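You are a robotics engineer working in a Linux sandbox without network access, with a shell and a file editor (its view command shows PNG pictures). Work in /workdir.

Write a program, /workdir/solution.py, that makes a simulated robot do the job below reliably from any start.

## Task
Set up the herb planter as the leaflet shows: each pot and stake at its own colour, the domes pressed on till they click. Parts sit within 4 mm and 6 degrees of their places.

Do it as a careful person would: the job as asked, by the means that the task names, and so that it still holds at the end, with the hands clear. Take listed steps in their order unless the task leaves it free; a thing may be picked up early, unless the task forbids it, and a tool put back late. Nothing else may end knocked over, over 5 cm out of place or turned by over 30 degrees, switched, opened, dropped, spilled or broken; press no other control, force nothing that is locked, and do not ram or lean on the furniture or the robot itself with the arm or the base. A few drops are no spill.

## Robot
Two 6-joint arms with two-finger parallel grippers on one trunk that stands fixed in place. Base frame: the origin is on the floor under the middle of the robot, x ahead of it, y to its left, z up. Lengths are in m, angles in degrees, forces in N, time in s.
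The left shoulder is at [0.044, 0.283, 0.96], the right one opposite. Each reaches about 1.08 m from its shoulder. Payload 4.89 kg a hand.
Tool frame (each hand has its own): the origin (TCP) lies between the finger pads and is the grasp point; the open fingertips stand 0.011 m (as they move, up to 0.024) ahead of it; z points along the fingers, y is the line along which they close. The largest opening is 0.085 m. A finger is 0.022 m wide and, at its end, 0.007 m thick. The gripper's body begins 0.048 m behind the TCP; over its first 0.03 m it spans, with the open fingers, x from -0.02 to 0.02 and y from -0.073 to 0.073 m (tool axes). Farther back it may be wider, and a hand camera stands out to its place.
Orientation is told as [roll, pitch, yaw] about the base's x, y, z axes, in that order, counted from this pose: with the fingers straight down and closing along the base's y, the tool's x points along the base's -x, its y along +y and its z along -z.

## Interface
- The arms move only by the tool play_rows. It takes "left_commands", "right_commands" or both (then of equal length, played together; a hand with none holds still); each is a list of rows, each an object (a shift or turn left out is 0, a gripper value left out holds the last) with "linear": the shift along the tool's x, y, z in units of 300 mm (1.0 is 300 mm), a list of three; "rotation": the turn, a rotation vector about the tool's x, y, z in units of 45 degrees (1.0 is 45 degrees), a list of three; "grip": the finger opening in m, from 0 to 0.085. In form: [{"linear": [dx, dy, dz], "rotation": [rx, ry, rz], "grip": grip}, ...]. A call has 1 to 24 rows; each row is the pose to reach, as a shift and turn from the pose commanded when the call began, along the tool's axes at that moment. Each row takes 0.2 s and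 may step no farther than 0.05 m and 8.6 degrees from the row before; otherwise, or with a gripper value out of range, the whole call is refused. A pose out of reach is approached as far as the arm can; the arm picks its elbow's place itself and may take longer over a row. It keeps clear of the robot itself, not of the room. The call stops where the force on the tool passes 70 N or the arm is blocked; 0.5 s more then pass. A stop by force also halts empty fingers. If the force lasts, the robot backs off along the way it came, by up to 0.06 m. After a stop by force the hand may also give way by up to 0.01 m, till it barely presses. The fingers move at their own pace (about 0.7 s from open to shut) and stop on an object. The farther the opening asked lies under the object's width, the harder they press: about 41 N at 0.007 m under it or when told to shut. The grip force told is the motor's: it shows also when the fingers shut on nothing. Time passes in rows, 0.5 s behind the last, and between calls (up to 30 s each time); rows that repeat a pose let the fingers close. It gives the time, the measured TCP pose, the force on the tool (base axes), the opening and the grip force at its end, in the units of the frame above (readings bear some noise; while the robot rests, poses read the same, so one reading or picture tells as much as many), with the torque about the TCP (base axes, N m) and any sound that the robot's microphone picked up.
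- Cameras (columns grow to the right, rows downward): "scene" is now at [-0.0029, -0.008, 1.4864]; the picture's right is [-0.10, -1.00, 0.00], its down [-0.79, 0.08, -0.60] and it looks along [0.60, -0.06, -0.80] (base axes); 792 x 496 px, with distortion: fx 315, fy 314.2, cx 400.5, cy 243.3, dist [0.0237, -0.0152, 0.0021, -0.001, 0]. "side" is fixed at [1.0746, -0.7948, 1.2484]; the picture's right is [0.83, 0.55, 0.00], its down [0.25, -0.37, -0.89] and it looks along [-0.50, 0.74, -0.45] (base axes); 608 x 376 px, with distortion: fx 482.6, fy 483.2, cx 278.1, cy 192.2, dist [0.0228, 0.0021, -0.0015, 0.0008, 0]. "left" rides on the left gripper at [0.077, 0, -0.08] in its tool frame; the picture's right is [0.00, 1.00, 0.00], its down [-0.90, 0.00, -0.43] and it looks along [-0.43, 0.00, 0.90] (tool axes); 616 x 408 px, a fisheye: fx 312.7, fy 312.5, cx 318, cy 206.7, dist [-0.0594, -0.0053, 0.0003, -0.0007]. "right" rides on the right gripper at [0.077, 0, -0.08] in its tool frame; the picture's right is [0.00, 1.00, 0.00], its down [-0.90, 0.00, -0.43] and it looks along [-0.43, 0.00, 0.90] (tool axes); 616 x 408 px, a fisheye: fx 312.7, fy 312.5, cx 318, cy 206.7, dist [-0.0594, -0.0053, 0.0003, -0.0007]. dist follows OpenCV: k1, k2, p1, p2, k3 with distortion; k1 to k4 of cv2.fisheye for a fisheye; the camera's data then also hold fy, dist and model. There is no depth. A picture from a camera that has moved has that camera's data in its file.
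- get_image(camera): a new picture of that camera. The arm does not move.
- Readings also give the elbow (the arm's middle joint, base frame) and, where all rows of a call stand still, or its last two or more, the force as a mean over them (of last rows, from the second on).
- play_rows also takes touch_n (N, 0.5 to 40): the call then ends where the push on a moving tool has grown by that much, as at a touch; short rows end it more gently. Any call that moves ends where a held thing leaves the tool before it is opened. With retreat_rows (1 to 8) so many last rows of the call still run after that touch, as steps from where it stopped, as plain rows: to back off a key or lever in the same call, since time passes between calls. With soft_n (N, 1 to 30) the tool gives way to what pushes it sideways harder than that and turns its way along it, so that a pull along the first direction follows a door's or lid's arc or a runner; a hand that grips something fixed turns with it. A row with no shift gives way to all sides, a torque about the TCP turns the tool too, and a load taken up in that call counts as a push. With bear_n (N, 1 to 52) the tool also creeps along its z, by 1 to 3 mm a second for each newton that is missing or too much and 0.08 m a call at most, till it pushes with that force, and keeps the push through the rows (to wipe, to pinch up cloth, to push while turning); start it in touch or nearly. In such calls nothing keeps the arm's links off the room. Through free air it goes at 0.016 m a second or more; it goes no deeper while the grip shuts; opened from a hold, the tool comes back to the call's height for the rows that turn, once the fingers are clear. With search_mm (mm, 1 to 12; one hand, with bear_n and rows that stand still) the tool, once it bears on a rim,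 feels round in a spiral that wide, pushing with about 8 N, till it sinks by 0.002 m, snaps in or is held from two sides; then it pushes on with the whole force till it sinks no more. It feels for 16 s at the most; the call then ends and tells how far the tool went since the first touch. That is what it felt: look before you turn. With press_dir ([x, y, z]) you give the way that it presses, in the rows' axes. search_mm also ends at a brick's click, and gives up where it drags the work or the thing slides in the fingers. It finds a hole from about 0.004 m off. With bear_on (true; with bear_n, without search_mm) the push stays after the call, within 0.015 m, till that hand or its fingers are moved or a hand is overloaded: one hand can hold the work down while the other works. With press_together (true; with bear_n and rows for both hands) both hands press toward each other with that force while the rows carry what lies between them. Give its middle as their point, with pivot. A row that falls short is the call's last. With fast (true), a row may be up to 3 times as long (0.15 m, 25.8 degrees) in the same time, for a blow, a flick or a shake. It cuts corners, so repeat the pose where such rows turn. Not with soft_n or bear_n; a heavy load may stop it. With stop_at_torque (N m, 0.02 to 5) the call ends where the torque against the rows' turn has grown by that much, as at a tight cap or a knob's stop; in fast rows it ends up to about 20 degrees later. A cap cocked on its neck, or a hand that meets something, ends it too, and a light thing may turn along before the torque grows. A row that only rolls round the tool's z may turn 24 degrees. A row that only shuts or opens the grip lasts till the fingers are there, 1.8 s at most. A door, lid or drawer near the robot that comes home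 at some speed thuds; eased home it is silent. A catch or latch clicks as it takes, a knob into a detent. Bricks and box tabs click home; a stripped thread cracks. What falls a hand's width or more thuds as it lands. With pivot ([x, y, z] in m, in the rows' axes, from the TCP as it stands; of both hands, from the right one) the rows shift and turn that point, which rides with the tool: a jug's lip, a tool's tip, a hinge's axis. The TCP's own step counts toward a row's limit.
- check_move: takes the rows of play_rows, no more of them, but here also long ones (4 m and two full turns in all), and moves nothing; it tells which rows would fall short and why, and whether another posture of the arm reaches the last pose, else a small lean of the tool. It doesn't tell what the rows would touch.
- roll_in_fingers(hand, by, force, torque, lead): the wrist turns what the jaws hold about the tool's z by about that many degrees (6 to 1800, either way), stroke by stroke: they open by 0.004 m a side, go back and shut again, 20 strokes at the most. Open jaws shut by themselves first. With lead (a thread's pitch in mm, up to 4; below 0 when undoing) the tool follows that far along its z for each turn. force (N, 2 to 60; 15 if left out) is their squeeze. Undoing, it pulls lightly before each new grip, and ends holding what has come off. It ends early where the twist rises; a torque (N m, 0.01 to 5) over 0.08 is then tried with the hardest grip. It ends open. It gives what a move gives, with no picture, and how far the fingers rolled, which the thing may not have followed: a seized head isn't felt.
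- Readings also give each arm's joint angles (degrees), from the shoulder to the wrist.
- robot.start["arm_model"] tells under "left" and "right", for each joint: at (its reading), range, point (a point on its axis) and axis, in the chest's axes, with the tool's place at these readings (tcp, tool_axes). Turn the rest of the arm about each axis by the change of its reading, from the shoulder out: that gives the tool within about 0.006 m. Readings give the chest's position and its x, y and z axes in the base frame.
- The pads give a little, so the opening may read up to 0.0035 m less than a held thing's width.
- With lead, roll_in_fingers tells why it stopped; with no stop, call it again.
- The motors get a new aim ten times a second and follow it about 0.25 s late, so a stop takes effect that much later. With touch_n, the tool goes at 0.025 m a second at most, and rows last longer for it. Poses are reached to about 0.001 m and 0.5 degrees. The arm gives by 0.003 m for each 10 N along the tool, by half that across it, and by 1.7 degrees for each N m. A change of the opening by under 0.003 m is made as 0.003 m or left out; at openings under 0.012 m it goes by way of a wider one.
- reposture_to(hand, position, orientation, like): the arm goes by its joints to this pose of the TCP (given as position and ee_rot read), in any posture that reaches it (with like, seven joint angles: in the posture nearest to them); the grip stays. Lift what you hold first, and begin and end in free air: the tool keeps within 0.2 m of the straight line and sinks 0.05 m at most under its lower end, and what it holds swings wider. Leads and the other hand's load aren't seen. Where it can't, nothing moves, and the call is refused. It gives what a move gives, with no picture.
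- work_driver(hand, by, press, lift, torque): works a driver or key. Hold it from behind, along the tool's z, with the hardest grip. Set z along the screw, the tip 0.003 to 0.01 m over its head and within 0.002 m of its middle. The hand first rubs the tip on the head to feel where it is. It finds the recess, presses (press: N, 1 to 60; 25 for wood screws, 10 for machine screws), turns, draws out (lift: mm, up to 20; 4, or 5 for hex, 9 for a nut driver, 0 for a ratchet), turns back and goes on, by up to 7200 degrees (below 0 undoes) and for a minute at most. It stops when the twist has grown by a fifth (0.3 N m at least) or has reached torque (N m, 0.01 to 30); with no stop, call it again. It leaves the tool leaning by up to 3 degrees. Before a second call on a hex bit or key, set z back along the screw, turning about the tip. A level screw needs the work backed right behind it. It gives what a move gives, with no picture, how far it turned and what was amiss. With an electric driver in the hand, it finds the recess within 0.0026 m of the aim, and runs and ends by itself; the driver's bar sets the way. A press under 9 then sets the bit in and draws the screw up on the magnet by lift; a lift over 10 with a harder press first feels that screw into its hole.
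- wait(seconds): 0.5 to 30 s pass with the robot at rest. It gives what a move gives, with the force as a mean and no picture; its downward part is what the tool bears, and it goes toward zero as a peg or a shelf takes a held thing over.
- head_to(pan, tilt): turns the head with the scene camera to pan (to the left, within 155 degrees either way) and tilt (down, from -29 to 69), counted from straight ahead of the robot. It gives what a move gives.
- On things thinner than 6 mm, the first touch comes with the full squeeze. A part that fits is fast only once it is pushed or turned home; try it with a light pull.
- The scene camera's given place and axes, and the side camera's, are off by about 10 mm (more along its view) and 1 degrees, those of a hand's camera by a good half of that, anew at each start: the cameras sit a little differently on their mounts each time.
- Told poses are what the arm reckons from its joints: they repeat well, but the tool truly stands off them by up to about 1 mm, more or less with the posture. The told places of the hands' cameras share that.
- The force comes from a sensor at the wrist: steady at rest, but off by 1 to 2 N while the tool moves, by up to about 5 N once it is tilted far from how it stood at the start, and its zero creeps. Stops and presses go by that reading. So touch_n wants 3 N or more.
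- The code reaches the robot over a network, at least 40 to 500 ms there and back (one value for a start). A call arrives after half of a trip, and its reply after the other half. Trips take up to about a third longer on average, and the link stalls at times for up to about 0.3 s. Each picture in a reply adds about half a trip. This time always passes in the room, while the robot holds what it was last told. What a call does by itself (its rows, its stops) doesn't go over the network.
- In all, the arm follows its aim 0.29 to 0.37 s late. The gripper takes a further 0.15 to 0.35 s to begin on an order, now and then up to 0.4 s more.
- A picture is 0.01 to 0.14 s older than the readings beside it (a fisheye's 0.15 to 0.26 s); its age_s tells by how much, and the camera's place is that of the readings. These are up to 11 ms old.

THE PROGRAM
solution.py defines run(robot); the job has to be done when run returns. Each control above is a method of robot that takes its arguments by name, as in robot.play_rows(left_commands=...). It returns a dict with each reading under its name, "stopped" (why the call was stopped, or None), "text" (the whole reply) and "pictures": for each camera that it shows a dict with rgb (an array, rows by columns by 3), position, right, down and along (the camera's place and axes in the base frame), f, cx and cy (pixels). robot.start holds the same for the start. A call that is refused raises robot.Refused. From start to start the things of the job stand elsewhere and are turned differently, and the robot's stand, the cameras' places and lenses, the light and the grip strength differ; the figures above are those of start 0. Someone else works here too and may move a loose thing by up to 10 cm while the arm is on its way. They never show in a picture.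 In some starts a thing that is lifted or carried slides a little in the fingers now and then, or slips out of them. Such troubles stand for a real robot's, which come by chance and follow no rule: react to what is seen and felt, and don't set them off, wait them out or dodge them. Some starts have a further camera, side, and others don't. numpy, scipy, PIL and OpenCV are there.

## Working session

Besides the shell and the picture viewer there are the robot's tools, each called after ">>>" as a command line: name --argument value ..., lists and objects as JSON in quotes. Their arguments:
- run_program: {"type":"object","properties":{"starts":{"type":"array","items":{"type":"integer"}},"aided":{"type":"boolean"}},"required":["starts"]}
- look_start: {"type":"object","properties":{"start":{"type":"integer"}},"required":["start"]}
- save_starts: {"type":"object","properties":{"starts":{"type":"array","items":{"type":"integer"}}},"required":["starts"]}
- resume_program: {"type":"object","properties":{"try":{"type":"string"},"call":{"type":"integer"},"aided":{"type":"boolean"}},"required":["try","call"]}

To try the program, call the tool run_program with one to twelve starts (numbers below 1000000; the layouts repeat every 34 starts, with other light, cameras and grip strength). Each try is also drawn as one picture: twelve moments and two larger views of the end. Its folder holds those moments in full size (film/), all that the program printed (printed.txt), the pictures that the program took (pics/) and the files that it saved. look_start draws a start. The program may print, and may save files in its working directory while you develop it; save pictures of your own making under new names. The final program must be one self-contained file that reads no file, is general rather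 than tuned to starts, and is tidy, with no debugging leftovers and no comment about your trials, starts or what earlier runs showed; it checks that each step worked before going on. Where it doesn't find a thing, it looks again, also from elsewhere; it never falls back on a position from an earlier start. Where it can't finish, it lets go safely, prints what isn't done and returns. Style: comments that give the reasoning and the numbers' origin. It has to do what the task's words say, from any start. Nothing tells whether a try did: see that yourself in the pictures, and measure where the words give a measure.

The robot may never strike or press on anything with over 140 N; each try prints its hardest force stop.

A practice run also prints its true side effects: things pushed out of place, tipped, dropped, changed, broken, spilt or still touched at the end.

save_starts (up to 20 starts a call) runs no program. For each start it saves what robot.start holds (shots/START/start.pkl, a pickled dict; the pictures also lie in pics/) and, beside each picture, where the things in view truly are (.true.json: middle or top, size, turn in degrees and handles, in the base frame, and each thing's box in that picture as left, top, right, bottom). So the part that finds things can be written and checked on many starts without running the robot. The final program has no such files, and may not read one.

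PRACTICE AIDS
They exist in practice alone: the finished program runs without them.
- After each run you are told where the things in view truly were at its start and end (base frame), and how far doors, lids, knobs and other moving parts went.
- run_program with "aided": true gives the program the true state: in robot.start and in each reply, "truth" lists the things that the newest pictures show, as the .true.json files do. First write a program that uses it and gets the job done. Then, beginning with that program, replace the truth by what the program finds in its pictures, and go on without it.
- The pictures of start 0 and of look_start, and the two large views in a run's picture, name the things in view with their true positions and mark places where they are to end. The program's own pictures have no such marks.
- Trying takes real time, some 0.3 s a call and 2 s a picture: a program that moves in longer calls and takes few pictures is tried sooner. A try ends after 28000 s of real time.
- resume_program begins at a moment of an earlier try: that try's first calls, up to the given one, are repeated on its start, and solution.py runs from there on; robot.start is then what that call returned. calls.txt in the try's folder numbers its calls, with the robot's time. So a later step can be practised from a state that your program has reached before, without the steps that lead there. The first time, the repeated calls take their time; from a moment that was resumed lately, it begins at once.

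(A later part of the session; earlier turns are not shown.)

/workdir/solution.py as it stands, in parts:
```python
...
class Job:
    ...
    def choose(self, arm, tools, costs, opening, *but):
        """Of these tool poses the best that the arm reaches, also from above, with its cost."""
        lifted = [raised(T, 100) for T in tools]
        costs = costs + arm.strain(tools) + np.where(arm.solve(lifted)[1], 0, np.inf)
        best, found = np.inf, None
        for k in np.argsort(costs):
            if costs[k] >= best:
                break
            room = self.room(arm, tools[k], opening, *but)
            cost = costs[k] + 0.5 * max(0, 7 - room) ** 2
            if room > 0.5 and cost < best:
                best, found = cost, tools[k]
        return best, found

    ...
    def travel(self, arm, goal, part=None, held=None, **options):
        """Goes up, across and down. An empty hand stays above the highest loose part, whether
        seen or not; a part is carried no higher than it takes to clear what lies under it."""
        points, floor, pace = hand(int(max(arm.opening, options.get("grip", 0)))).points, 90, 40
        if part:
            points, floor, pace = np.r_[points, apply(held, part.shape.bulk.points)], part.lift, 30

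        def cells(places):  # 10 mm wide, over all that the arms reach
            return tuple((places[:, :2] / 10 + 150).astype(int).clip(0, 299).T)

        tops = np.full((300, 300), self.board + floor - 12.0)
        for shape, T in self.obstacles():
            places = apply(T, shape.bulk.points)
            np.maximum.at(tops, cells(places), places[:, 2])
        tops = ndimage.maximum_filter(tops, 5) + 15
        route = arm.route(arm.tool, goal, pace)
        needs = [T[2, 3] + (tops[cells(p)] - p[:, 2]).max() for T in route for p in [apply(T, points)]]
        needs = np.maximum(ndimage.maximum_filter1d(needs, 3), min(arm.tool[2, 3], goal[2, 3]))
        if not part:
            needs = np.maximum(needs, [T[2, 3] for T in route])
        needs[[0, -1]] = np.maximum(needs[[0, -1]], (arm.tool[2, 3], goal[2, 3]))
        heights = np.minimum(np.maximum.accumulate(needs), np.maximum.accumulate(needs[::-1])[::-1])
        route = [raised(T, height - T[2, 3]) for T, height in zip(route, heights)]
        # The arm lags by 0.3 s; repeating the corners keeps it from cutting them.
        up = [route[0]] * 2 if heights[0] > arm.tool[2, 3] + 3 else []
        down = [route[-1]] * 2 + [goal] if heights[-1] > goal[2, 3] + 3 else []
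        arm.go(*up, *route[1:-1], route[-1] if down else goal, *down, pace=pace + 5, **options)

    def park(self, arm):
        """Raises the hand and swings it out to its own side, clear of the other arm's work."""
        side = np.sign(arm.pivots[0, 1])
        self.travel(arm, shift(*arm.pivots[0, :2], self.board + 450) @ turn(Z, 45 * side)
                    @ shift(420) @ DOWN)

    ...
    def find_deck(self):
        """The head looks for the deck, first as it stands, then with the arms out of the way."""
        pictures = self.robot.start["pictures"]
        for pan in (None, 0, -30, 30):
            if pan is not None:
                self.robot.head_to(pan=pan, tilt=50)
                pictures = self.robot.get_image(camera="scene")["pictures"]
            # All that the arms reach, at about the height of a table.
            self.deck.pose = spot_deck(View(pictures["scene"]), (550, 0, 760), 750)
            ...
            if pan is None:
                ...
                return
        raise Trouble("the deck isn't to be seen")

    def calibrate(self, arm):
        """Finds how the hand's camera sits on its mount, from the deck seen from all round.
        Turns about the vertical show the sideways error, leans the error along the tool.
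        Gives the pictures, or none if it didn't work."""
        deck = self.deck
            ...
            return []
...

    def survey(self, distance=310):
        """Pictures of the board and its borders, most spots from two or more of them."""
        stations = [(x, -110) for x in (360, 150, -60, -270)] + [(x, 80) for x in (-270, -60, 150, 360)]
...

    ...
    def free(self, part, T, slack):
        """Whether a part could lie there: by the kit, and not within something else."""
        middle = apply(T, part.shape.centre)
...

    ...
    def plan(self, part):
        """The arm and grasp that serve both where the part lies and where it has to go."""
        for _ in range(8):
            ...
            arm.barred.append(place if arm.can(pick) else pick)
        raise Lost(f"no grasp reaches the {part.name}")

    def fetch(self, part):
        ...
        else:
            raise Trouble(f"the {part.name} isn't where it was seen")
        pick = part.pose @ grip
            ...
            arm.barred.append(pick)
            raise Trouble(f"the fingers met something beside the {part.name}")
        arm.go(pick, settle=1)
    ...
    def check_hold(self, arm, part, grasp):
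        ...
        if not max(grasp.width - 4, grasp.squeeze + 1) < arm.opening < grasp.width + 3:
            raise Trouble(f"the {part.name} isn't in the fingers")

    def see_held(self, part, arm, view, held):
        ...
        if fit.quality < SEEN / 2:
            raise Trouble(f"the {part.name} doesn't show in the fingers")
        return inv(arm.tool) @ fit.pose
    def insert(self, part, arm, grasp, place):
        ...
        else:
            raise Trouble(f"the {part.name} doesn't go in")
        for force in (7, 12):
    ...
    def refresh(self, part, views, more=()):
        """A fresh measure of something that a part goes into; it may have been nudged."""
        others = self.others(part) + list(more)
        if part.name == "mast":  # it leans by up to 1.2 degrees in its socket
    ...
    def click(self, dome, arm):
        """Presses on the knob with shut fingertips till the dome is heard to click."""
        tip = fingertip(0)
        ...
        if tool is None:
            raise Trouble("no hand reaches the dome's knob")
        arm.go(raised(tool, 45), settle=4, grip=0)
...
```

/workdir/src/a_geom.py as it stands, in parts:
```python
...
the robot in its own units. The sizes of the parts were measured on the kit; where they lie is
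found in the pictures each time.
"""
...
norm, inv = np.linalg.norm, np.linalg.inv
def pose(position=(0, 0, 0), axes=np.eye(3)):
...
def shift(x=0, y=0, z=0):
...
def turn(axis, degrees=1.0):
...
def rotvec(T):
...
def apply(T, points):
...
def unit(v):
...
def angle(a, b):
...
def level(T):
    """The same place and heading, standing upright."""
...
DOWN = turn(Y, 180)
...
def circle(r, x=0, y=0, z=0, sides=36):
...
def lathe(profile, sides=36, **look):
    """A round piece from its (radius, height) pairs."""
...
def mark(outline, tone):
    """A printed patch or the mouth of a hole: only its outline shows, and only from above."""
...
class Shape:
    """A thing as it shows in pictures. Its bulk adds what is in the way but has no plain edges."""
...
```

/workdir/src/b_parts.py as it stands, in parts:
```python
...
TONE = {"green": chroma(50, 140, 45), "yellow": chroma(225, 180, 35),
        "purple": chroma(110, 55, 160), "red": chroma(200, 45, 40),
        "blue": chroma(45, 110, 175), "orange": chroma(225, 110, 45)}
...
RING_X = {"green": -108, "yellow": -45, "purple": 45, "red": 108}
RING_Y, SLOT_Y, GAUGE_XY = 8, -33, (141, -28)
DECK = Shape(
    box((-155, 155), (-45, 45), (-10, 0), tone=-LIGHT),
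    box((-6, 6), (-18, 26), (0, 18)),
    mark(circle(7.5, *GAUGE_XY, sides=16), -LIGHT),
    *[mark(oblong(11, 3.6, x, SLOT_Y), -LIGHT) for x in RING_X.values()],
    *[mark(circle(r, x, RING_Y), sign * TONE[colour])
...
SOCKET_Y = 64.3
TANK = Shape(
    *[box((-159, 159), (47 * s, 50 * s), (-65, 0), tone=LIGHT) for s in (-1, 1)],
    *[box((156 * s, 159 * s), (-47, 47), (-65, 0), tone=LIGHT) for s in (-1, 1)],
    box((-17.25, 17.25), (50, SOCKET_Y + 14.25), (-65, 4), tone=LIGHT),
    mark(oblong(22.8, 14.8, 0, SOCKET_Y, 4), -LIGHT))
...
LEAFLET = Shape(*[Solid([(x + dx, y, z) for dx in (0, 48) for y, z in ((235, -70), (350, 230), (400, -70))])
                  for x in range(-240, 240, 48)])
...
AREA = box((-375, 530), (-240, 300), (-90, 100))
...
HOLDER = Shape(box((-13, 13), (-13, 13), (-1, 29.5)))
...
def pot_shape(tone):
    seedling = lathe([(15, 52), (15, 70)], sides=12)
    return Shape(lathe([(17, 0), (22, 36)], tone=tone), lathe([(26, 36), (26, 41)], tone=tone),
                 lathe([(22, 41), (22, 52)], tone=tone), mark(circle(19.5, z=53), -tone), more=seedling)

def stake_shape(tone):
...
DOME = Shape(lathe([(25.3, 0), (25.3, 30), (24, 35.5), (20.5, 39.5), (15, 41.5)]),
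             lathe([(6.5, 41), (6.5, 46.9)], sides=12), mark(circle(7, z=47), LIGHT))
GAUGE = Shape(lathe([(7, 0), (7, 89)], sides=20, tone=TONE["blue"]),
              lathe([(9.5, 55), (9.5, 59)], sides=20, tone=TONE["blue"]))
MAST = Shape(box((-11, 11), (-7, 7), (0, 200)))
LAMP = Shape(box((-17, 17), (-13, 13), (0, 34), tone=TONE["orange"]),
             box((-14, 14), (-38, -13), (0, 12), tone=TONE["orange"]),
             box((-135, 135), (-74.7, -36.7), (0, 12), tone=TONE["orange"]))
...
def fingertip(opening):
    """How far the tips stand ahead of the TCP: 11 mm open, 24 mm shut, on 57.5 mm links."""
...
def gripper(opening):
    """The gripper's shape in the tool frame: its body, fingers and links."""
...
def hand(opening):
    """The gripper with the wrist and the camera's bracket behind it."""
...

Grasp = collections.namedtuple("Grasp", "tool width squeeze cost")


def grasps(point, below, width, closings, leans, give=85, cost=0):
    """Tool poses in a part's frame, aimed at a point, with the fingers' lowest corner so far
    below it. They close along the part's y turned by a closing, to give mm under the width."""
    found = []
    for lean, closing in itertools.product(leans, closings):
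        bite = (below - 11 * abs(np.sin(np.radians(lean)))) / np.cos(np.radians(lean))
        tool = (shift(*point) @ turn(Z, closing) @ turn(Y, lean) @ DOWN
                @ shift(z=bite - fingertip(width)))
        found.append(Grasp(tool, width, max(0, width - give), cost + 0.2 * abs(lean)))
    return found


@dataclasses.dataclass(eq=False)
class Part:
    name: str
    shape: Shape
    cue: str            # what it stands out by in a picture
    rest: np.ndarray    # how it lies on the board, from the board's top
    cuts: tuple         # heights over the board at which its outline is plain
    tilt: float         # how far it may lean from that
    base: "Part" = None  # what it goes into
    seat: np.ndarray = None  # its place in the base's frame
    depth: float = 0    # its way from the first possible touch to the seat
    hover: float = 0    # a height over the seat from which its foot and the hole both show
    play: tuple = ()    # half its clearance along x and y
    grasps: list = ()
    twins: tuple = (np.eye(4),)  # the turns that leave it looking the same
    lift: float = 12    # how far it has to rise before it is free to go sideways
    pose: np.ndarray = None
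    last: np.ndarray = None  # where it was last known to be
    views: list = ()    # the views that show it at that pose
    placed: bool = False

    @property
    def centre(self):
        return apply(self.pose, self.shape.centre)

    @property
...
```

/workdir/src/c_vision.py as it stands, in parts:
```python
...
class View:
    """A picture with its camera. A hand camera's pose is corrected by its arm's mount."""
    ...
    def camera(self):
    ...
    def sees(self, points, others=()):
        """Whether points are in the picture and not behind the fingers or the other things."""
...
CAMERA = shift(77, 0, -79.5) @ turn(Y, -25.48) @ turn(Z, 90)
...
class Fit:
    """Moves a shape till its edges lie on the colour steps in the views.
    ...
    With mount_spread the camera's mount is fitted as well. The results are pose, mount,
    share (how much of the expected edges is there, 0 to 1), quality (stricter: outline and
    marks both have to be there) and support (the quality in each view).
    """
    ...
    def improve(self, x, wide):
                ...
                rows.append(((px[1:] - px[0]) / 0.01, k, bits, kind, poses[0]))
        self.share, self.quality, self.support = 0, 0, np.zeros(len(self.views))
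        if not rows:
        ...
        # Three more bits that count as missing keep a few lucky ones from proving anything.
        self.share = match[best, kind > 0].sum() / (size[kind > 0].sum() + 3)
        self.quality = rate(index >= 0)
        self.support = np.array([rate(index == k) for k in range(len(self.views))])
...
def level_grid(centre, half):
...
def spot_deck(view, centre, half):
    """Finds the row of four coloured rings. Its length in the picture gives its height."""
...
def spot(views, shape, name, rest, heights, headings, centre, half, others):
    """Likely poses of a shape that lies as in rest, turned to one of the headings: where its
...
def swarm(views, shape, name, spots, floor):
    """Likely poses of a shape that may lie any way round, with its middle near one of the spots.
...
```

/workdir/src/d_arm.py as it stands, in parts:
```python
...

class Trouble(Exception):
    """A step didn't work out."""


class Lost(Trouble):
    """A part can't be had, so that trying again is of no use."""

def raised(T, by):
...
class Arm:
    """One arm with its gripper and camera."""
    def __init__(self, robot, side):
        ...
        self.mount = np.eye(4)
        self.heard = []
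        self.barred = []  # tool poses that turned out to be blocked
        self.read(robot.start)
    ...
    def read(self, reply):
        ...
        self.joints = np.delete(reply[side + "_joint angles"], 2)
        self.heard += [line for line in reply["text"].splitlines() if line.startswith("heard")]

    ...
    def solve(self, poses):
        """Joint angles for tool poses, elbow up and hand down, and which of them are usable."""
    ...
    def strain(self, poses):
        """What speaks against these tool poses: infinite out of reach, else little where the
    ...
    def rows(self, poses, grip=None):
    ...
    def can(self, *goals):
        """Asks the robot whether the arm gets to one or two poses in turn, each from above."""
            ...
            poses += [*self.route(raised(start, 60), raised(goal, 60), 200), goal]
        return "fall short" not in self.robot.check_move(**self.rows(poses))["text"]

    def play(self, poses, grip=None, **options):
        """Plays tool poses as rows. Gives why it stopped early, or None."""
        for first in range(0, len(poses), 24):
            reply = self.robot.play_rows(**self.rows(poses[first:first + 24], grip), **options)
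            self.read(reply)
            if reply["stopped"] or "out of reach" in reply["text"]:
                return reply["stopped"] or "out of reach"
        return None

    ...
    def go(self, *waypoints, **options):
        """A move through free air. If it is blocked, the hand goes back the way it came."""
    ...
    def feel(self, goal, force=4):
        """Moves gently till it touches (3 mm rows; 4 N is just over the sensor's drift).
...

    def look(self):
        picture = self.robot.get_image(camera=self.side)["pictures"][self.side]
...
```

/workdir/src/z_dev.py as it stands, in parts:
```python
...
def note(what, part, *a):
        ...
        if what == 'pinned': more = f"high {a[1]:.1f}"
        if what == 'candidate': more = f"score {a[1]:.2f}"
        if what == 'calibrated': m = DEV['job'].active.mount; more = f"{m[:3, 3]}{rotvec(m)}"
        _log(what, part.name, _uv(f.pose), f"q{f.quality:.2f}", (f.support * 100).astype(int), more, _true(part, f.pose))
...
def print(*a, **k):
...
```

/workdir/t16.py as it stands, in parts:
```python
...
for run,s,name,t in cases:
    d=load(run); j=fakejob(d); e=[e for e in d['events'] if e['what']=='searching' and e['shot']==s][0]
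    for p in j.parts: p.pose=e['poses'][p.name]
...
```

View /workdir/v/a.png

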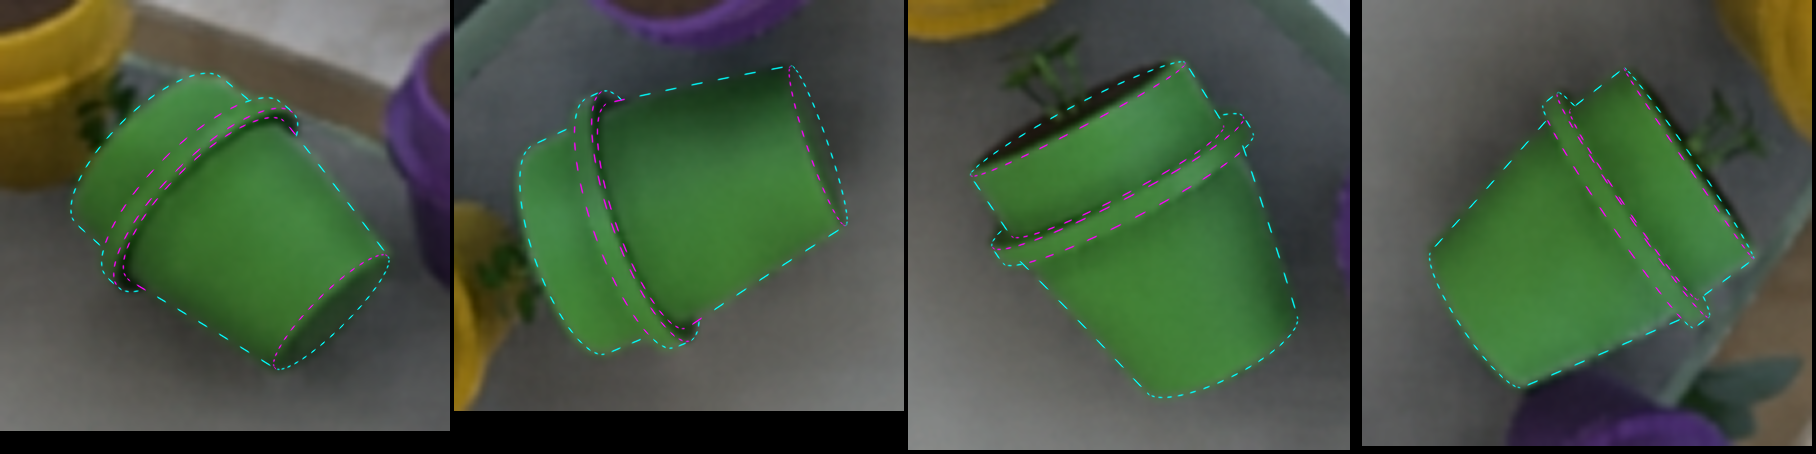

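```bash
cd /workdir; python3 - <<'E'
p='src/b_parts.py'; s=open(p).read()
s=s.replace('''    return Shape(lathe([(17, 0), (22, 36)], tone=tone), lathe([(26, 36), (26, 41)], tone=tone),
                 lathe([(22, 41), (22, 52)], tone=tone), mark(circle(19.5, z=53), -tone), more=seedling)''',
'''    return Shape(lathe([(17, 0), (22.5, 36)], tone=tone), lathe([(26, 36), (26, 40)], tone=tone),
                 lathe([(22, 40), (22, 52.8)], tone=tone), mark(circle(19.5, z=53), -tone),
                 more=seedling)''')
s=s[:s.index('Grasp = collections')]
s+='''Grasp = collections.namedtuple("Grasp", "tool width squeeze cost")


def grasps(point, width, closings, leans, below=None, give=85, cost=0):
    """Tool poses in a part's frame, aimed at a point. They close along the part's y turned by a
    closing, to give mm under the width. The fingers (22 mm wide) reach 9 mm past the point,
    or else so far that their lowest corner is so many mm below it."""
    found = []
    for lean, closing in itertools.product(leans, closings):
        sin, cos = abs(np.sin(np.radians(lean))), np.cos(np.radians(lean))
        bite = 9 if below is None else (below - 11 * sin) / cos
        tool = (shift(*point) @ turn(Z, closing) @ turn(Y, lean) @ DOWN
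                @ shift(z=bite - fingertip(width)))
        found.append(Grasp(tool, width, max(0, width - give), cost + 0.2 * abs(lean)))
    return found


@dataclasses.dataclass(eq=False)
class Part:
    name: str
    shape: Shape
    cue: str                 # what it stands out by in a picture
    rest: np.ndarray         # how it lies in the kit, from the board's top
    cuts: tuple              # heights over the board at which its outline is plain
    tilt: float              # how far it may lean from that
    base: "Part" = None      # what it goes into
    seat: np.ndarray = None  # its place in the base's frame
    depth: float = 0         # its way from the first possible touch to the seat
    hover: float = 0         # a height over the seat from which its foot and the hole both show
    play: tuple = ()         # how far off along x and y it still finds the hole
    grasps: list = ()
    twins: tuple = (np.eye(4),)  # the turns that leave it looking the same
    stands: tuple = ()       # turns about its x at which it can be set down for a new grip
    holder: bool = False     # whether it comes standing in a holder
    pose: np.ndarray = None  # None while it is held or missing
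    last: np.ndarray = None  # where it was last known to be
    views: list = ()         # the views that show it at that pose
    strayed: bool = False    # whether it may lie any way round
    placed: bool = False
    tries: int = 0

    @property
    def centre(self):
        return apply(self.pose, self.shape.centre)

    @property
    def goal(self):
        return self.base.pose @ self.seat

    @property
    def lift(self):
        """How far it has to rise before it is free to go sideways."""
        return 36 if self.holder else 12

    def lose(self):
        if self.pose is not None:
            self.last = self.centre
        self.pose, self.placed = None, False


ROUND = tuple(turn(Z, a) for a in range(0, 360, 10))
BAR = tuple(end @ turn(Z, a) for end in (np.eye(4), shift(z=200) @ turn(X, 180)) for a in (0, 180))


def make_parts():
    """The tank, then the parts in the order of the leaflet.

    Each has its usual grasps first. Those at 45 degrees and more are for a part that lies on
    its side: taken so, it stands upright with the hand leaning as far the other way. Pots,
    domes and stakes are light plastic and get a mild grip, 3 mm under their width.
    """
    flat, over = np.eye(4), (45, -45, 90, -90, 135, -135, 180)
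    tank = Part("tank", TANK, "light", shift(z=65), (63,), 0.1)
    deck = Part("deck", DECK, "dark", shift(z=18), (16,), 0.2, tank, shift(z=1), 9, 25, (1, 2),
                grasps((0, 2, 10), 12, (90, 270), range(-30, 31, 15), 7))
    pots = [Part(f"{colour} pot", pot_shape(TONE[colour]), colour, flat, (39,), 3,
                 deck, shift(x, RING_Y, -36), 36, 50, (1, 1),
                 grasps((0, 0, 47), 44, (0,), (0, -15, 15), 5.5, give=3)
                 + grasps((0, 0, 38), 52, (0,), over, give=3), ROUND, (0, 76))
            for colour, x in RING_X.items()]
    # A dome has to pass over the seedling, 30 mm above the pot's flange.
    domes = [Part(f"dome for the {colour} pot", DOME, "light", flat, (45,), 10,
                  deck, shift(x, RING_Y, 4.5), 12, 43, (1, 1),
                  grasps((0, 0, 26), 50, (0,), range(-45, 46, 15), 11, give=3)
                  + grasps((0, 0, 18), 50, (0,), over, give=3), ROUND, (0, 90))
             for colour, x in RING_X.items()]
    # Held by their edges, the stakes leave the fingers room beside the domes. In a leaning
    # hand they tip a little at each touch. A lying one is pinched with the fingers' corners.
    by_edges = (grasps((0, 0, 47), 30, (90, 270), (0,), 8, give=3)
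                + grasps((0, 0, 47), 30, (90, 270), (-15, 15, -30, 30), 8, give=3, cost=10))
    for below, cost in ((2.2, 12), (1, 22), (0, 32)):
        by_edges += grasps((0, 0, 37), 30, (90, 270), (-45, 45), below, give=3, cost=cost)
    stakes = [Part(f"{colour} stake", stake_shape(TONE[colour]), colour, flat, (40, 50), 1,
                   deck, shift(x, SLOT_Y, -30), 30, 42, (3, 0.35), by_edges, holder=True)
              for colour, x in RING_X.items()]
    gauge = Part("gauge", GAUGE, "blue", flat, (40, 86), 1,
                 deck, shift(*GAUGE_XY, -55), 55, 67, (0.45, 0.45),
                 grasps((0, 0, 82), 14, (0,), range(-30, 31, 15), 8)
                 + grasps((0, 0, 74), 14, (0,), (-45, 45), 6, cost=5), ROUND, holder=True)
    # On its rests the mast lies 8 mm over the board, which lets the fingers reach deeper.
    mast = Part("mast", MAST, "dark", shift(z=15) @ turn(X, 90), (8, 22), 0.3,
                tank, shift(0, SOCKET_Y, -35), 39, 60, (0.4, 0.4),
                grasps((0, 0, 135), 22, (90,), (-45,), 11.5)
                + grasps((0, 0, 135), 22, (90,), (-45,), 6, cost=8)
                + grasps((0, 0, 135), 14, (0,), (-45,), 9, cost=8), BAR)
    # Closing across the bar, the flat pads carry the lamp's overhang.
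    lamp = Part("lamp", LAMP, "orange", flat, (10,), 0.5, mast, shift(z=169), 31, 80, (0.4, 0.4),
                grasps((0, 0, 25), 26, (0, 180), range(-30, 31, 15), 11)
                + grasps((0, 0, 22), 34, (90, 270), range(-30, 31, 15), 12, cost=8)
                + grasps((0, 0, 20), 34, (90, 270), over, cost=8), stands=(0, 90))
    lamp.grasps = [g for g in lamp.grasps if gap(gripper(g.width + 16), g.tool, LAMP, flat) > 1]
    return [tank, deck, *pots, *domes, *stakes, gauge, mast, lamp]


'''
open(p,'w').write(s)

p='src/a_geom.py'; s=open(p).read()
s=s.rstrip('\n')+'''

    def bottom(self, T):
        return apply(T, self.points)[:, 2].min()


def gap(a, Ta, b, Tb):
    """About how far two shapes are apart; below zero where they overlap."""
    a, b, move = a.bulk, b.bulk, inv(Tb) @ Ta
    if b.distance(apply(move, [a.centre]))[0] > a.radius + 10:
        return np.inf
    return min(b.distance(apply(move, np.r_[a.points[::2], a.cores])).min(),
               a.distance(apply(inv(move), b.points[::3])).min())


'''
open(p,'w').write(s)

p='src/c_vision.py'; s=open(p).read()
s=s.replace("self.share, self.quality, self.support = 0, 0, np.zeros(len(self.views))","self.length, self.share, self.quality, self.support = 0, 0, 0, np.zeros(len(self.views))")
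s=s.replace('''        self.share = match[best, kind > 0].sum() / (size[kind > 0].sum() + 3)
''','''        self.length = size[kind > 0].sum()
        self.share = match[best, kind > 0].sum() / (self.length + 3)
''')
s=s.replace('''    share (how much of the expected edges is there, 0 to 1), quality (stricter: outline and
    marks both have to be there) and support (the quality in each view).''','''    length (how many bits of edge should show), share (how much of that is there, 0 to 1),
    quality (stricter: outline and marks both have to be there) and support (the quality in
    each view).''')
s+='\n\n'
open(p,'w').write(s)

p='src/d_arm.py'; s=open(p).read()
s=s.replace('''        for first in range(0, len(poses), 24):
            reply = self.robot.play_rows(**self.rows(poses[first:first + 24], grip), **options)
''','''        for first in range(0, len(poses), 24):
            try:
                reply = self.robot.play_rows(**self.rows(poses[first:first + 24], grip), **options)
            except self.robot.Refused as refusal:
                return str(refusal)
''')
s=s.replace('''        return "fall short" not in self.robot.check_move(**self.rows(poses))["text"]
''','''        try:
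            return "fall short" not in self.robot.check_move(**self.rows(poses))["text"]
        except self.robot.Refused:
            return False
''')
s=s.replace('''    def look(self):''','''    def holds(self, grasp):
        # The pads give by up to 3.5 mm; empty fingers shut to the opening asked.
        return max(grasp.width - 4, grasp.squeeze + 1) < self.opening < grasp.width + 3

    def release(self, opening):
        """Opens just so far and draws the fingers straight back."""
        self.grip(opening)
        self.move(self.tool @ shift(z=-60), pace=15, settle=3)

    def look(self):''')
s=s.rstrip('\n')+'\n\n\n'
open(p,'w').write(s)
E
cat > src/e_job.py <<'E'
# ----------------------------------------------------------------------------------- the job

SEEN = 0.25  # a fit's quality is 0.35 to 0.8 on the thing itself, and mostly under 0.2 on clutter
SURE = 0.33  # asked where many poses are tried, or where a wrong one would lead the fingers
GONE = 0.15  # with less than this share of its edges a thing isn't there any more

Plan = collections.namedtuple("Plan", "cost arm grasp pick place final")


def note(*what):
    pass


class Job:
    def __init__(self, robot):
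        self.robot = robot
        self.arms = [Arm(robot, side) for side in ("left", "right")]
        self.parts = make_parts()
        self.tank, self.deck = self.parts[:2]
        self.active = None  # the arm at work; the other one is parked
        self.board = None   # the height of the kit's board
        self.kit = None     # the tank's first pose, by which board and leaflet are known
        self.holders = []   # poses of the holders in which stakes and gauge stood
        self.spots = []     # where parts stood on the bare board: places to set one down
        self.mistaken = []  # (shape, place) where a closer look found nothing

    # -- where things are

    def others(self, *but):
        things = [(p.shape, p.pose) for p in self.parts if p.pose is not None and p not in but]
        return things + ([] if self.kit is None else [(LEAFLET, self.kit)])

    def obstacles(self, *but):
        return self.others(*but) + [(HOLDER, T) for T in self.holders]

    def relief(self, margin):
        """Gives a function for the height of the highest known thing within margin of points."""
        def cells(places):  # 10 mm wide, over all that the arms reach
            return tuple((places[:, :2] / 10 + 150).astype(int).clip(0, 299).T)

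        tops = np.full((300, 300), float(self.board))
        for shape, T in self.obstacles():
            places = apply(T, shape.bulk.points)
            np.maximum.at(tops, cells(places), places[:, 2])
        tops = ndimage.maximum_filter(tops, margin // 5 + 1)
        return lambda places: tops[cells(places)]

    def room(self, arm, tool, opening, part):
        """The least room that hand and arm have in this pose, but for the part they go for."""
        shape, links = hand(int(opening)), arm.links(tool)
        gaps = [min(gap(shape, tool, other, T), other.distance(apply(inv(T), links)).min() - 65)
                for other, T in self.obstacles(part)]
        # Beside the board a part lies lower. Fingers may brush the ground, as they feel their way.
        ground = min(self.board, part.shape.bottom(part.pose)) if part else self.board
        return min([shape.bottom(tool) - ground + 3] + gaps)

    def choose(self, arm, tools, costs, opening, part=None):
        """Of these tool poses the best that the arm reaches, also from above, with its cost."""
        best, found = np.inf, None
        if not len(tools):
            return best, found
        lifted = [raised(T, 100) for T in tools]
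        costs = costs + arm.strain(tools) + np.where(arm.solve(lifted)[1], 0, np.inf)
        for k in np.argsort(costs):
            if costs[k] >= best:
                break
            room = self.room(arm, tools[k], opening, part)
            cost = costs[k] + 0.5 * max(0, 7 - room) ** 2
            if room > 0.5 and cost < best:
                best, found = cost, tools[k]
        return best, found

    # -- moving about

    def travel(self, arm, goal, part=None, held=None, **options):
        """Goes up, across and down. An empty hand stays above the highest loose part, whether
        seen or not; a part is carried no higher than it takes to clear what lies under it."""
        points, floor, pace = hand(int(max(arm.opening, options.get("grip", 0)))).points, 78, 40
        if part:
            points, floor, pace = np.r_[points, apply(held, part.shape.bulk.points)], part.lift - 12, 30
        tops, route = self.relief(20), arm.route(arm.tool, goal, pace)
        needs = [T[2, 3] + (tops(p).clip(self.board + floor) + 15 - p[:, 2]).max()
                 for T in route for p in [apply(T, points)]]
        needs = np.maximum(ndimage.maximum_filter1d(needs, 3), min(arm.tool[2, 3], goal[2, 3]))
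        if not part:
            needs = np.maximum(needs, [T[2, 3] for T in route])
        needs[[0, -1]] = np.maximum(needs[[0, -1]], (arm.tool[2, 3], goal[2, 3]))
        heights = np.minimum(np.maximum.accumulate(needs), np.maximum.accumulate(needs[::-1])[::-1])
        route = [raised(T, height - T[2, 3]) for T, height in zip(route, heights)]
        # The arm lags by 0.3 s; repeating the corners keeps it from cutting them.
        up = [route[0]] * 2 if heights[0] > arm.tool[2, 3] + 3 else []
        down = [route[-1]] * 2 + [goal] if heights[-1] > goal[2, 3] + 3 else []
        arm.go(*up, *route[1:-1], route[-1] if down else goal, *down, pace=pace + 5, **options)

    def park(self, arm):
        """Raises the hand and swings it out to its own side, clear of the other arm's work."""
        side = np.sign(arm.pivots[0, 1])
        self.travel(arm, shift(*arm.pivots[0, :2], self.board + 450) @ turn(Z, 45 * side)
                    @ shift(420) @ DOWN)

    def use(self, arm):
        if self.active not in (arm, None):
            self.park(self.active)
        self.active = arm

    def look_at(self, point, distance, like=None, arms=None, slant=None):
        """Takes a picture of a point: with the tool turned about as in like, or from the
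        direction slant, or else from above. Gives it in a list, empty if no hand gets there."""
        def cost(arm, T):
            if like is not None:
                return 0.1 * norm(rotvec(inv(like) @ T))
            lean, roll = angle(T[:3, 2], -Z), norm(rotvec(inv(arm.tool) @ T))
            if slant is None:
                return 0.2 * lean + 0.02 * roll
            return 0.05 * lean + 0.02 * roll + 0.3 * angle((T @ CAMERA)[:3, 3] - point, slant)

        # 18 degrees off the tool's axis the point shows well, and above the fingers.
        back = inv(shift(*CAMERA[:3, 3]) @ turn(Y, -18) @ shift(z=distance))
        tools = [shift(*point) @ turn(Z, yaw) @ turn(Y, lean) @ DOWN @ turn(Y, -18) @ back
                 for yaw in range(0, 360, 15) for lean in range(-40, 41, 20)]
        for _ in range(5):
            options = []
            for arm in arms or self.arms:
                costs = np.array([cost(arm, T) for T in tools]) + 6 * (arm is not self.active)
                options.append((*self.choose(arm, tools, costs, 85), arm))
            _, tool, arm = min(options, key=lambda option: option[0])
            if tool is None:
                break
            with contextlib.suppress(Trouble):
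                self.use(arm)
                if arm.can(tool):
                    self.travel(arm, tool, settle=3, grip=85)
                    return [arm.look()]
                arm.barred.append(tool)
        return []

    # -- finding things

    def find_deck(self):
        """The head looks for the deck, first as it stands, then with the arms out of the way."""
        pictures = self.robot.start["pictures"]
        for pan in (None, 0, -30, 30):
            if pan is not None:
                self.robot.head_to(pan=pan, tilt=50)
                pictures = self.robot.get_image(camera="scene")["pictures"]
            # All that the arms reach, at about the height of a table.
            self.deck.pose = spot_deck(View(pictures["scene"]), (550, 0, 760), 750)
            self.board = 760 if self.deck.pose is None else self.deck.pose[2, 3] - 18
            if pan is None:
                for arm in self.arms:
                    self.park(arm)
            if self.deck.pose is not None:
                return
        raise Lost("the deck isn't to be seen")

    def calibrate(self, arm):
        """Finds how the hand's camera sits on its mount, from the deck seen from all round.
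        Turns about the vertical show the sideways error, leans the error along the tool.
        Gives the pictures, or none if it didn't work."""
        deck, arm.mount = self.deck, np.eye(4)
        views = self.look_at(deck.centre, 320, arms=[arm])
        found = spot_deck(views[0], deck.centre, 300) if views else None
        if found is None:
            return []
        deck.pose = Fit(views, DECK, found, (3, 3, 6, 0, 0, 1)).pose
        for yaw, lean, distance in ((90, 20, 210), (90, -20, 190), (180, 20, 220), (180, -20, 220),
                                    (0, -20, 220), (0, 20, 220), (-90, 0, 190)):
            like = deck.pose @ turn(Z, yaw) @ turn(Y, lean) @ DOWN
            views += self.look_at(deck.centre, distance, like, [arm])
        for size in (1, 0.3):  # the task tells of some 6 mm and 0.6 degrees
            fit = Fit(views, DECK, deck.pose, size * np.array((6, 6, 6, 0, 0, 1)),
                      mount_spread=size * np.array((5, 5, 5, 0.6, 0.6, 0.6)))
            deck.pose, arm.mount = fit.pose, arm.mount @ fit.mount
        note("calibrated", deck, fit)
        deck.views, self.board = views[-3:], deck.pose[2, 3] - 18
        return views if fit.support.min() > SEEN else []

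    def survey(self):
        """Pictures of the board and its borders, most spots from two or more of them."""
        stations = [(x, -110) for x in (360, 150, -60, -270)] + [(x, 80) for x in (-270, -60, 150, 360)]
        return [view for x, y in stations for view in self.look_at(apply(self.kit, (x, y, -65)), 310)]

    def measure(self, part, views, guess, *sizes):
        """Fits a loose part in the views, once for each size: that scales how far off it may be."""
        tilt = 12 if part.strayed and part.base else part.tilt
        spread = np.array((6, 6, 4, tilt, tilt, 300 / part.shape.radius))
        for size in sizes:
            centre = apply(guess, (0, 0, 47) if part.shape is DOME else part.shape.centre)
            holder = [(HOLDER, guess)] if part.holder and not part.strayed else []
            fit = Fit(views, part.shape, guess, size * spread, pose(centre), self.obstacles(part) + holder)
            guess = fit.pose
        return fit

    def free(self, part, T, slack):
        """Whether a part could lie there: by the kit, and not within something else."""
        middle = apply(T, part.shape.centre)
        if self.kit is not None and AREA.distance(apply(inv(self.kit), [middle]))[0] > 0:
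            return False
        if sum(shape is part.shape and norm(place - middle) < 15 for shape, place in self.mistaken) > 1:
            return False
        return all(gap(part.shape, T, *thing) > -slack for thing in self.others(part))

    def nearest(self, views, point, count):
        tall = [(shape, T) for shape, T in self.others() if shape is LEAFLET]
        return sorted((view for view in views if view.sees(point[None], tall)[0]),
                      key=lambda view: norm(view.camera[:3, 3] - point))[:count]

    def usual_poses(self, part, views, centre, half):
        """Scores and guesses for a part that lies as it does in the kit."""
        turns = range(0, 360, int(500 / part.shape.radius)) if part.twins is not ROUND else [0]
        tall = [(shape, T) for shape, T in self.others(part) if shape in (TANK, LEAFLET)]
        guesses = spot(views, part.shape, part.cue, raised(part.rest, self.board),
                       np.add(self.board, part.cuts), turns, centre, half, tall)
        return list(itertools.islice((g for g in guesses if self.free(part, g[1], 7)), 20))

    def accept(self, part, fit):
        part.pose, part.views = fit.pose, fit.views
        # A stake's faces look alike. A standing one keeps facing the way it does; a lying one
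        # gets its upper face, and so the leaning hand, to the side away from the domes.
        if "stake" in part.name and fit.pose[:3, 1] @ (self.tank.pose[:3, 1] - 2 * Z) < 0:
            part.pose = fit.pose @ turn(Z, 180)
        note("found", part, fit)

    def find(self, part, views, centre, half):
        """Searches the views for a part that lies as it does in the kit."""
        fits = []
        for score, guess in self.usual_poses(part, views, centre, half):
            fit = self.measure(part, self.nearest(views, apply(guess, part.shape.centre), 3), guess, 1, 0.4)
            note("candidate", part, fit, score)
            if fit.quality > SEEN and self.free(part, fit.pose, 2.5):
                fits.append((fit.quality + score / 4, fit))
        if fits:
            self.accept(part, max(fits, key=lambda f: f[0])[1])

    def hunt(self, part, views, centre, half):
        """Searches the views for a part that may lie any way round, also on other things."""
        part.strayed = True
        guesses = [T for _, T in self.usual_poses(part, views, centre, half)[:6]]
        if part is self.deck:
            guesses += [T for T in (spot_deck(view, centre, half) for view in views) if T is not None]
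        ground = self.board - 12  # the table; the board is 11 mm thick
        spots = np.concatenate([level_grid((*centre[:2], ground + up), half)[::3, ::3].reshape(-1, 3)
                                for up in range(3, 150, 9)])
        spots = spots[spots[:, 2] < self.relief(30)(spots) + 35]
        spots = spots[AREA.distance(apply(inv(self.kit), spots)) < 0]
        spots = spots[sum(view.sees(spots, self.others()) for view in views) > 1]
        if len(spots):
            guesses += swarm(views, part.shape, part.cue, spots, ground)
        # It may also have dropped into its own place or a like one, where it overlaps its base.
        seats = [p.goal for p in self.parts if p.base is part.base and p.depth == part.depth
                 and p.base.placed and not p.placed]
        fits = []
        for guess in guesses + seats:
            near = self.nearest(views, apply(guess, part.shape.centre), 4)
            fit = self.measure(part, near, guess, 0.7, 0.4, 0.3)
            seated = any(norm((fit.pose - T)[:3, 3]) < 6 for T in seats)
            note("candidate", part, fit, fit.share)
            if fit.share > SURE and fit.length > 25 and (seated or self.free(part, fit.pose, 3)):
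                fits.append(fit)
        if fits:
            self.accept(part, max(fits, key=lambda fit: (fit.share - GONE) * fit.length ** 0.5))

    def take_stock(self, views, centre, half):
        """Brings what is known of the things round a place up to date."""
        def around(place):
            return place is None or norm((place - centre)[:2]) < half

        for part in self.parts:
            if part.pose is None or not around(part.centre):
                continue
            near = self.nearest(views, part.centre, 4)
            if part.placed and part.base:
                if part.base.placed:
                    self.check(part, near)
                continue
            fit = self.measure(part, near, part.pose, 0.7, 0.3)
            note("stock", part, fit)
            if fit.length > 25 and fit.share < SEEN:
                part.lose()
            elif fit.length > 25 and norm((fit.pose - part.pose)[:3, 3]) > 3:
                self.accept(part, fit)
        if self.tank.pose is None:
            self.find_planter(views, centre)
        for part in self.parts[1:]:
            if part.pose is None and around(part.last) and self.tank.placed:
                self.hunt(part, views, centre, half)

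    def find_planter(self, views, centre):
        """Finds the tank; whatever sits in it has gone along with it."""
        inside = [part for part in self.parts if part.placed]
        for part in inside:
            part.pose = None
        self.find(self.tank, views, centre, 380)
        if self.tank.pose is not None:
            self.tank.placed = True
            for part in inside:
                part.pose = part.goal

    def look_round(self, point, distance=270):
        """Takes stock of a place from four sides."""
        centre = np.r_[point[:2], self.board]
        views = [view for yaw, lean in ((0, 28), (90, 28), (0, -28), (90, -28)) for view in
                 self.look_at(centre, distance, slant=apply(turn(Z, yaw) @ turn(Y, lean), Z))]
        note("searching", self.tank, len(views))
        if views:
            self.take_stock(views, centre, 220)

    def search(self, part):
        """Looks for a part round where it was last, then all over the table."""
        if part.last is not None:
            self.look_round(part.last)
        if part.pose is None:
            self.take_stock(self.survey(), self.kit[:3, 3], 540)
            if part.pose is None:
                raise Trouble(f"the {part.name} isn't to be seen")
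            place = part.centre
            part.lose()
            self.look_round(place)  # what shows from afar has to show from near by as well

    # -- handling a part

    def stopovers(self, part):
        """Lists of free poses in which a part can be set down for a new grip, upright first."""
        for tilt in part.stands:
            if tilt == 0 or tilt < angle(part.pose[:3, 2], Z) - 20:
                rest = turn(X, tilt) @ shift(*-part.shape.centre)
                rest = raised(rest, self.board - part.shape.bottom(rest))
                yaws = [0] if tilt == 0 and part.twins is ROUND else range(0, 360, 30)
                spots = sorted(self.spots, key=lambda spot: norm(spot - part.centre[:2]))
                poses = (shift(*spot) @ turn(Z, yaw) @ rest for spot in spots for yaw in yaws)
                poses = (T for T in poses if all(gap(part.shape, T, *o) > 9 for o in self.obstacles(part)))
                yield list(itertools.islice(poses, 36))

    def reach(self, arm, part, grasp, poses, opening):
        """The best tool pose, leaning by under 60 degrees, for a grasp at any of a part's poses."""
        tools = np.array([T @ twin @ grasp.tool for T in poses for twin in part.twins]).reshape(-1, 4, 4)
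        leans = angle(tools[:, :3, 2], -Z)
        return self.choose(arm, tools[leans < 60], 0.05 * leans[leans < 60], opening, part)

    def plan(self, part):
        """The arm and grasp that serve both where the part lies and where it has to go."""
        for stage, targets in enumerate(itertools.chain([[part.goal]], self.stopovers(part))):
            for _ in range(8):
                best = Plan(np.inf, *[None] * 5)
                for grasp, arm in itertools.product(part.grasps, self.arms):
                    cost = grasp.cost + 3 * (arm is not self.active)
                    if cost < best.cost:
                        more, pick = self.reach(arm, part, grasp, [part.pose], grasp.width + 16)
                        cost += more
                    if cost < best.cost:
                        more, place = self.reach(arm, part, grasp, targets, grasp.width + 7)
                        if cost + more < best.cost:
                            best = Plan(cost + more, arm, grasp, pick, place, stage == 0)
                if best.arm is None:
                    break
                self.use(best.arm)
                note("plan", part, *best)
                if best.arm.can(best.pick, best.place):
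                    return best
                best.arm.barred.append(best.place if best.arm.can(best.pick) else best.pick)
        raise Trouble(f"no grasp reaches the {part.name}")

    def approach(self, part):
        """Brings the open hand just over the part and measures it once more from there."""
        for _ in range(4):
            plan = self.plan(part)
            arm, grip, expected = plan.arm, inv(part.pose) @ plan.pick, part.centre
            self.travel(arm, plan.pick @ shift(z=-60), settle=3, grip=plan.grasp.width + 16)
            view = arm.look()
            fit = self.measure(part, [view], part.pose, 0.4)
            note("hover", part, fit)
            if fit.share < SURE:
                self.mistaken.append((part.shape, part.centre))
                part.lose()
                raise Trouble(f"the {part.name} isn't where it was seen")
            if norm(apply(fit.pose, part.shape.centre) - expected) > 5:
                part.views = []  # it has been moved since they were taken
            fit = self.measure(part, [view, *part.views[:4]], fit.pose, 0.3)
            note("hover2", part, fit)
            part.pose, part.views = fit.pose, fit.views
            pick = part.pose @ grip
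            if norm(part.centre - expected) < 4 and angle(pick[:3, 2], plan.pick[:3, 2]) < 5:
                return plan._replace(pick=pick)
        raise Trouble(f"the {part.name} doesn't keep still")

    def fetch(self, part):
        """Takes the part and lifts it."""
        _, arm, grasp, pick, _, _ = plan = self.approach(part)
        arm.go(pick @ shift(z=-40))
        if arm.feel(pick, 6) > 3:
            arm.barred.append(pick)
            arm.release(grasp.width + 16)
            raise Trouble(f"the fingers met something beside the {part.name}")
        arm.go(pick, settle=1)
        arm.grip(grasp.squeeze)
        note("gripped", part, arm)
        part.lose()
        return plan

    def check_hold(self, part, plan):
        if not plan.arm.holds(plan.grasp):
            raise Trouble(f"the {part.name} isn't in the fingers")

    def set_down(self, part, plan, tool):
        """Lowers the held part till it touches, at a tool pose or else where the hand is."""
        arm, held = plan.arm, inv(plan.grasp.tool)
        with contextlib.suppress(Trouble):
            self.travel(arm, raised(tool, part.lift), part, held, settle=2)
        if arm.holds(plan.grasp):
            arm.feel(raised(arm.tool, self.board - 20 - part.shape.bottom(arm.tool @ held)))
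        part.last = apply(arm.tool @ held, part.shape.centre)
        note("setdown", part)
        arm.release(plan.grasp.width + 12)

    def see_held(self, part, arm, held, high=None):
        """Measures in one picture how a part sits in the fingers, and where its base is.

        It can only slide along the pads and turn between them. A picture tells depth poorly,
        so a slide counts only if it fits clearly better. Once the foot has touched the hole's
        rim, so much higher than expected, its height is known and settles the depth.
        """
        view, guess, others = arm.look(), arm.tool @ held, self.others()
        if high is None:
            near = guess, (0.7, 0.3, 0.7, 0.2, 0.7, 0.5), arm.tool
        else:
            guess, across = raised(guess, -high), arm.tool[:3, 1]
            near = (guess, (2, 0.4, 0.2, 0.4, 2, 0.5),
                    pose(guess[:3, 3], np.c_[np.cross(across, Z), across, Z]))
        fit, slid = (Fit([view], part.shape, *prior, others, toned=False)
                     for prior in (near, (arm.tool @ held, (4, 0.3, 4, 0.3, 6, 1), arm.tool)))
        note("held", part, slid if slid.share > fit.share + 0.08 else fit, arm, held, fit.share, slid.share, high)
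        if slid.share > fit.share + 0.08:
            fit = slid
        if fit.share < GONE:
            raise Trouble(f"the {part.name} doesn't show in the fingers")
        if not self.refresh(part.base, [view], [(part.shape, fit.pose)]):
            raise Trouble(f"the {part.base.name} isn't where it was")
        return inv(arm.tool) @ fit.pose

    def insert(self, part, plan):
        """Brings the held part over its hole and feels it in, by light touches."""
        arm, held = plan.arm, inv(plan.grasp.tool)
        seat = inv(part.base.pose) @ plan.place @ held

        def miss(tool):
            return (inv(part.base.pose) @ tool @ held - seat)[:3, 3]

        self.travel(arm, raised(plan.place, part.hover), part, held, settle=3)
        self.check_hold(part, plan)
        held = self.see_held(part, arm, held)
        # Where the hole may lie, seen from the aim. Across the camera's view the picture is
        # good to 0.4 mm, along it to 0.7 mm, and now and then it errs by three times that.
        line = np.arange(-40, 41) / 10
        offsets = np.stack(np.meshgrid(line, line, indexing="ij"), -1)
        across = unit((inv(part.base.pose) @ arm.tool)[:2, 1])
        square = (offsets @ across / 0.4) ** 2 + (offsets @ (across[::-1] * (1, -1)) / 0.7) ** 2
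        belief = np.exp(-square / 2) + 0.02 * np.exp(-square / 18)
        for peck in range(30):
            chance = ndimage.uniform_filter(belief, [int(20 * p) + 1 for p in part.play], mode="constant")
            offset = offsets[np.unravel_index(chance.argmax(), chance.shape)]
            aim = part.base.pose @ shift(*offset) @ seat @ inv(held)
            for _ in range(3):  # each move ends some 0.5 mm off, by chance
                arm.go(raised(aim, part.depth + 4), pace=10, settle=1)
                if (abs(miss(arm.tool)[:2] - offset) < np.add(part.play, 0.1).clip(0, 0.7)).all():
                    break
            arm.feel(raised(aim, -3))
            touched = arm.tool
            note("peck", part, offset, miss(touched), arm)
            self.check_hold(part, plan)
            high = miss(touched)[2] - part.depth
            if high < -min(7, 0.4 * part.depth):
                break
            if peck % 3 == 0:
                # Another height each time puts the foot before another background.
                rise = (0.7, 1.3, 1)[peck // 3 % 3] * (part.hover - part.depth)
                arm.go(raised(touched, rise), pace=10, settle=3)
                held = self.see_held(part, arm, held, high)
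            else:
                arm.go(raised(touched, 2))
            tried = (abs(offsets - miss(touched)[:2]) < part.play).all(-1)
            belief *= 1 - 0.85 * ndimage.gaussian_filter(tried * 1.0, 1.5)
        else:
            arm.barred.append(plan.place)  # another grasp may do better
            raise Trouble(f"the {part.name} doesn't go in")
        for force in (7, 12):
            if miss(arm.tool)[2] > 1.5:
                arm.feel(raised(arm.tool, -miss(arm.tool)[2] - 3), force)
                note("push", part, offset, miss(arm.tool), arm)
        part.pose = arm.tool @ held
        arm.release(plan.grasp.width + 7)

    def refresh(self, part, views, more=()):
        """A fresh measure of something that a part goes into; it may have been nudged.
        Tells whether it is there."""
        spread, pivot = np.array((0.7, 0.7, 0.2, 0.05, 0.05, 0.2)), part.pose
        if part.name == "mast":  # it leans by up to 1.2 degrees in its socket
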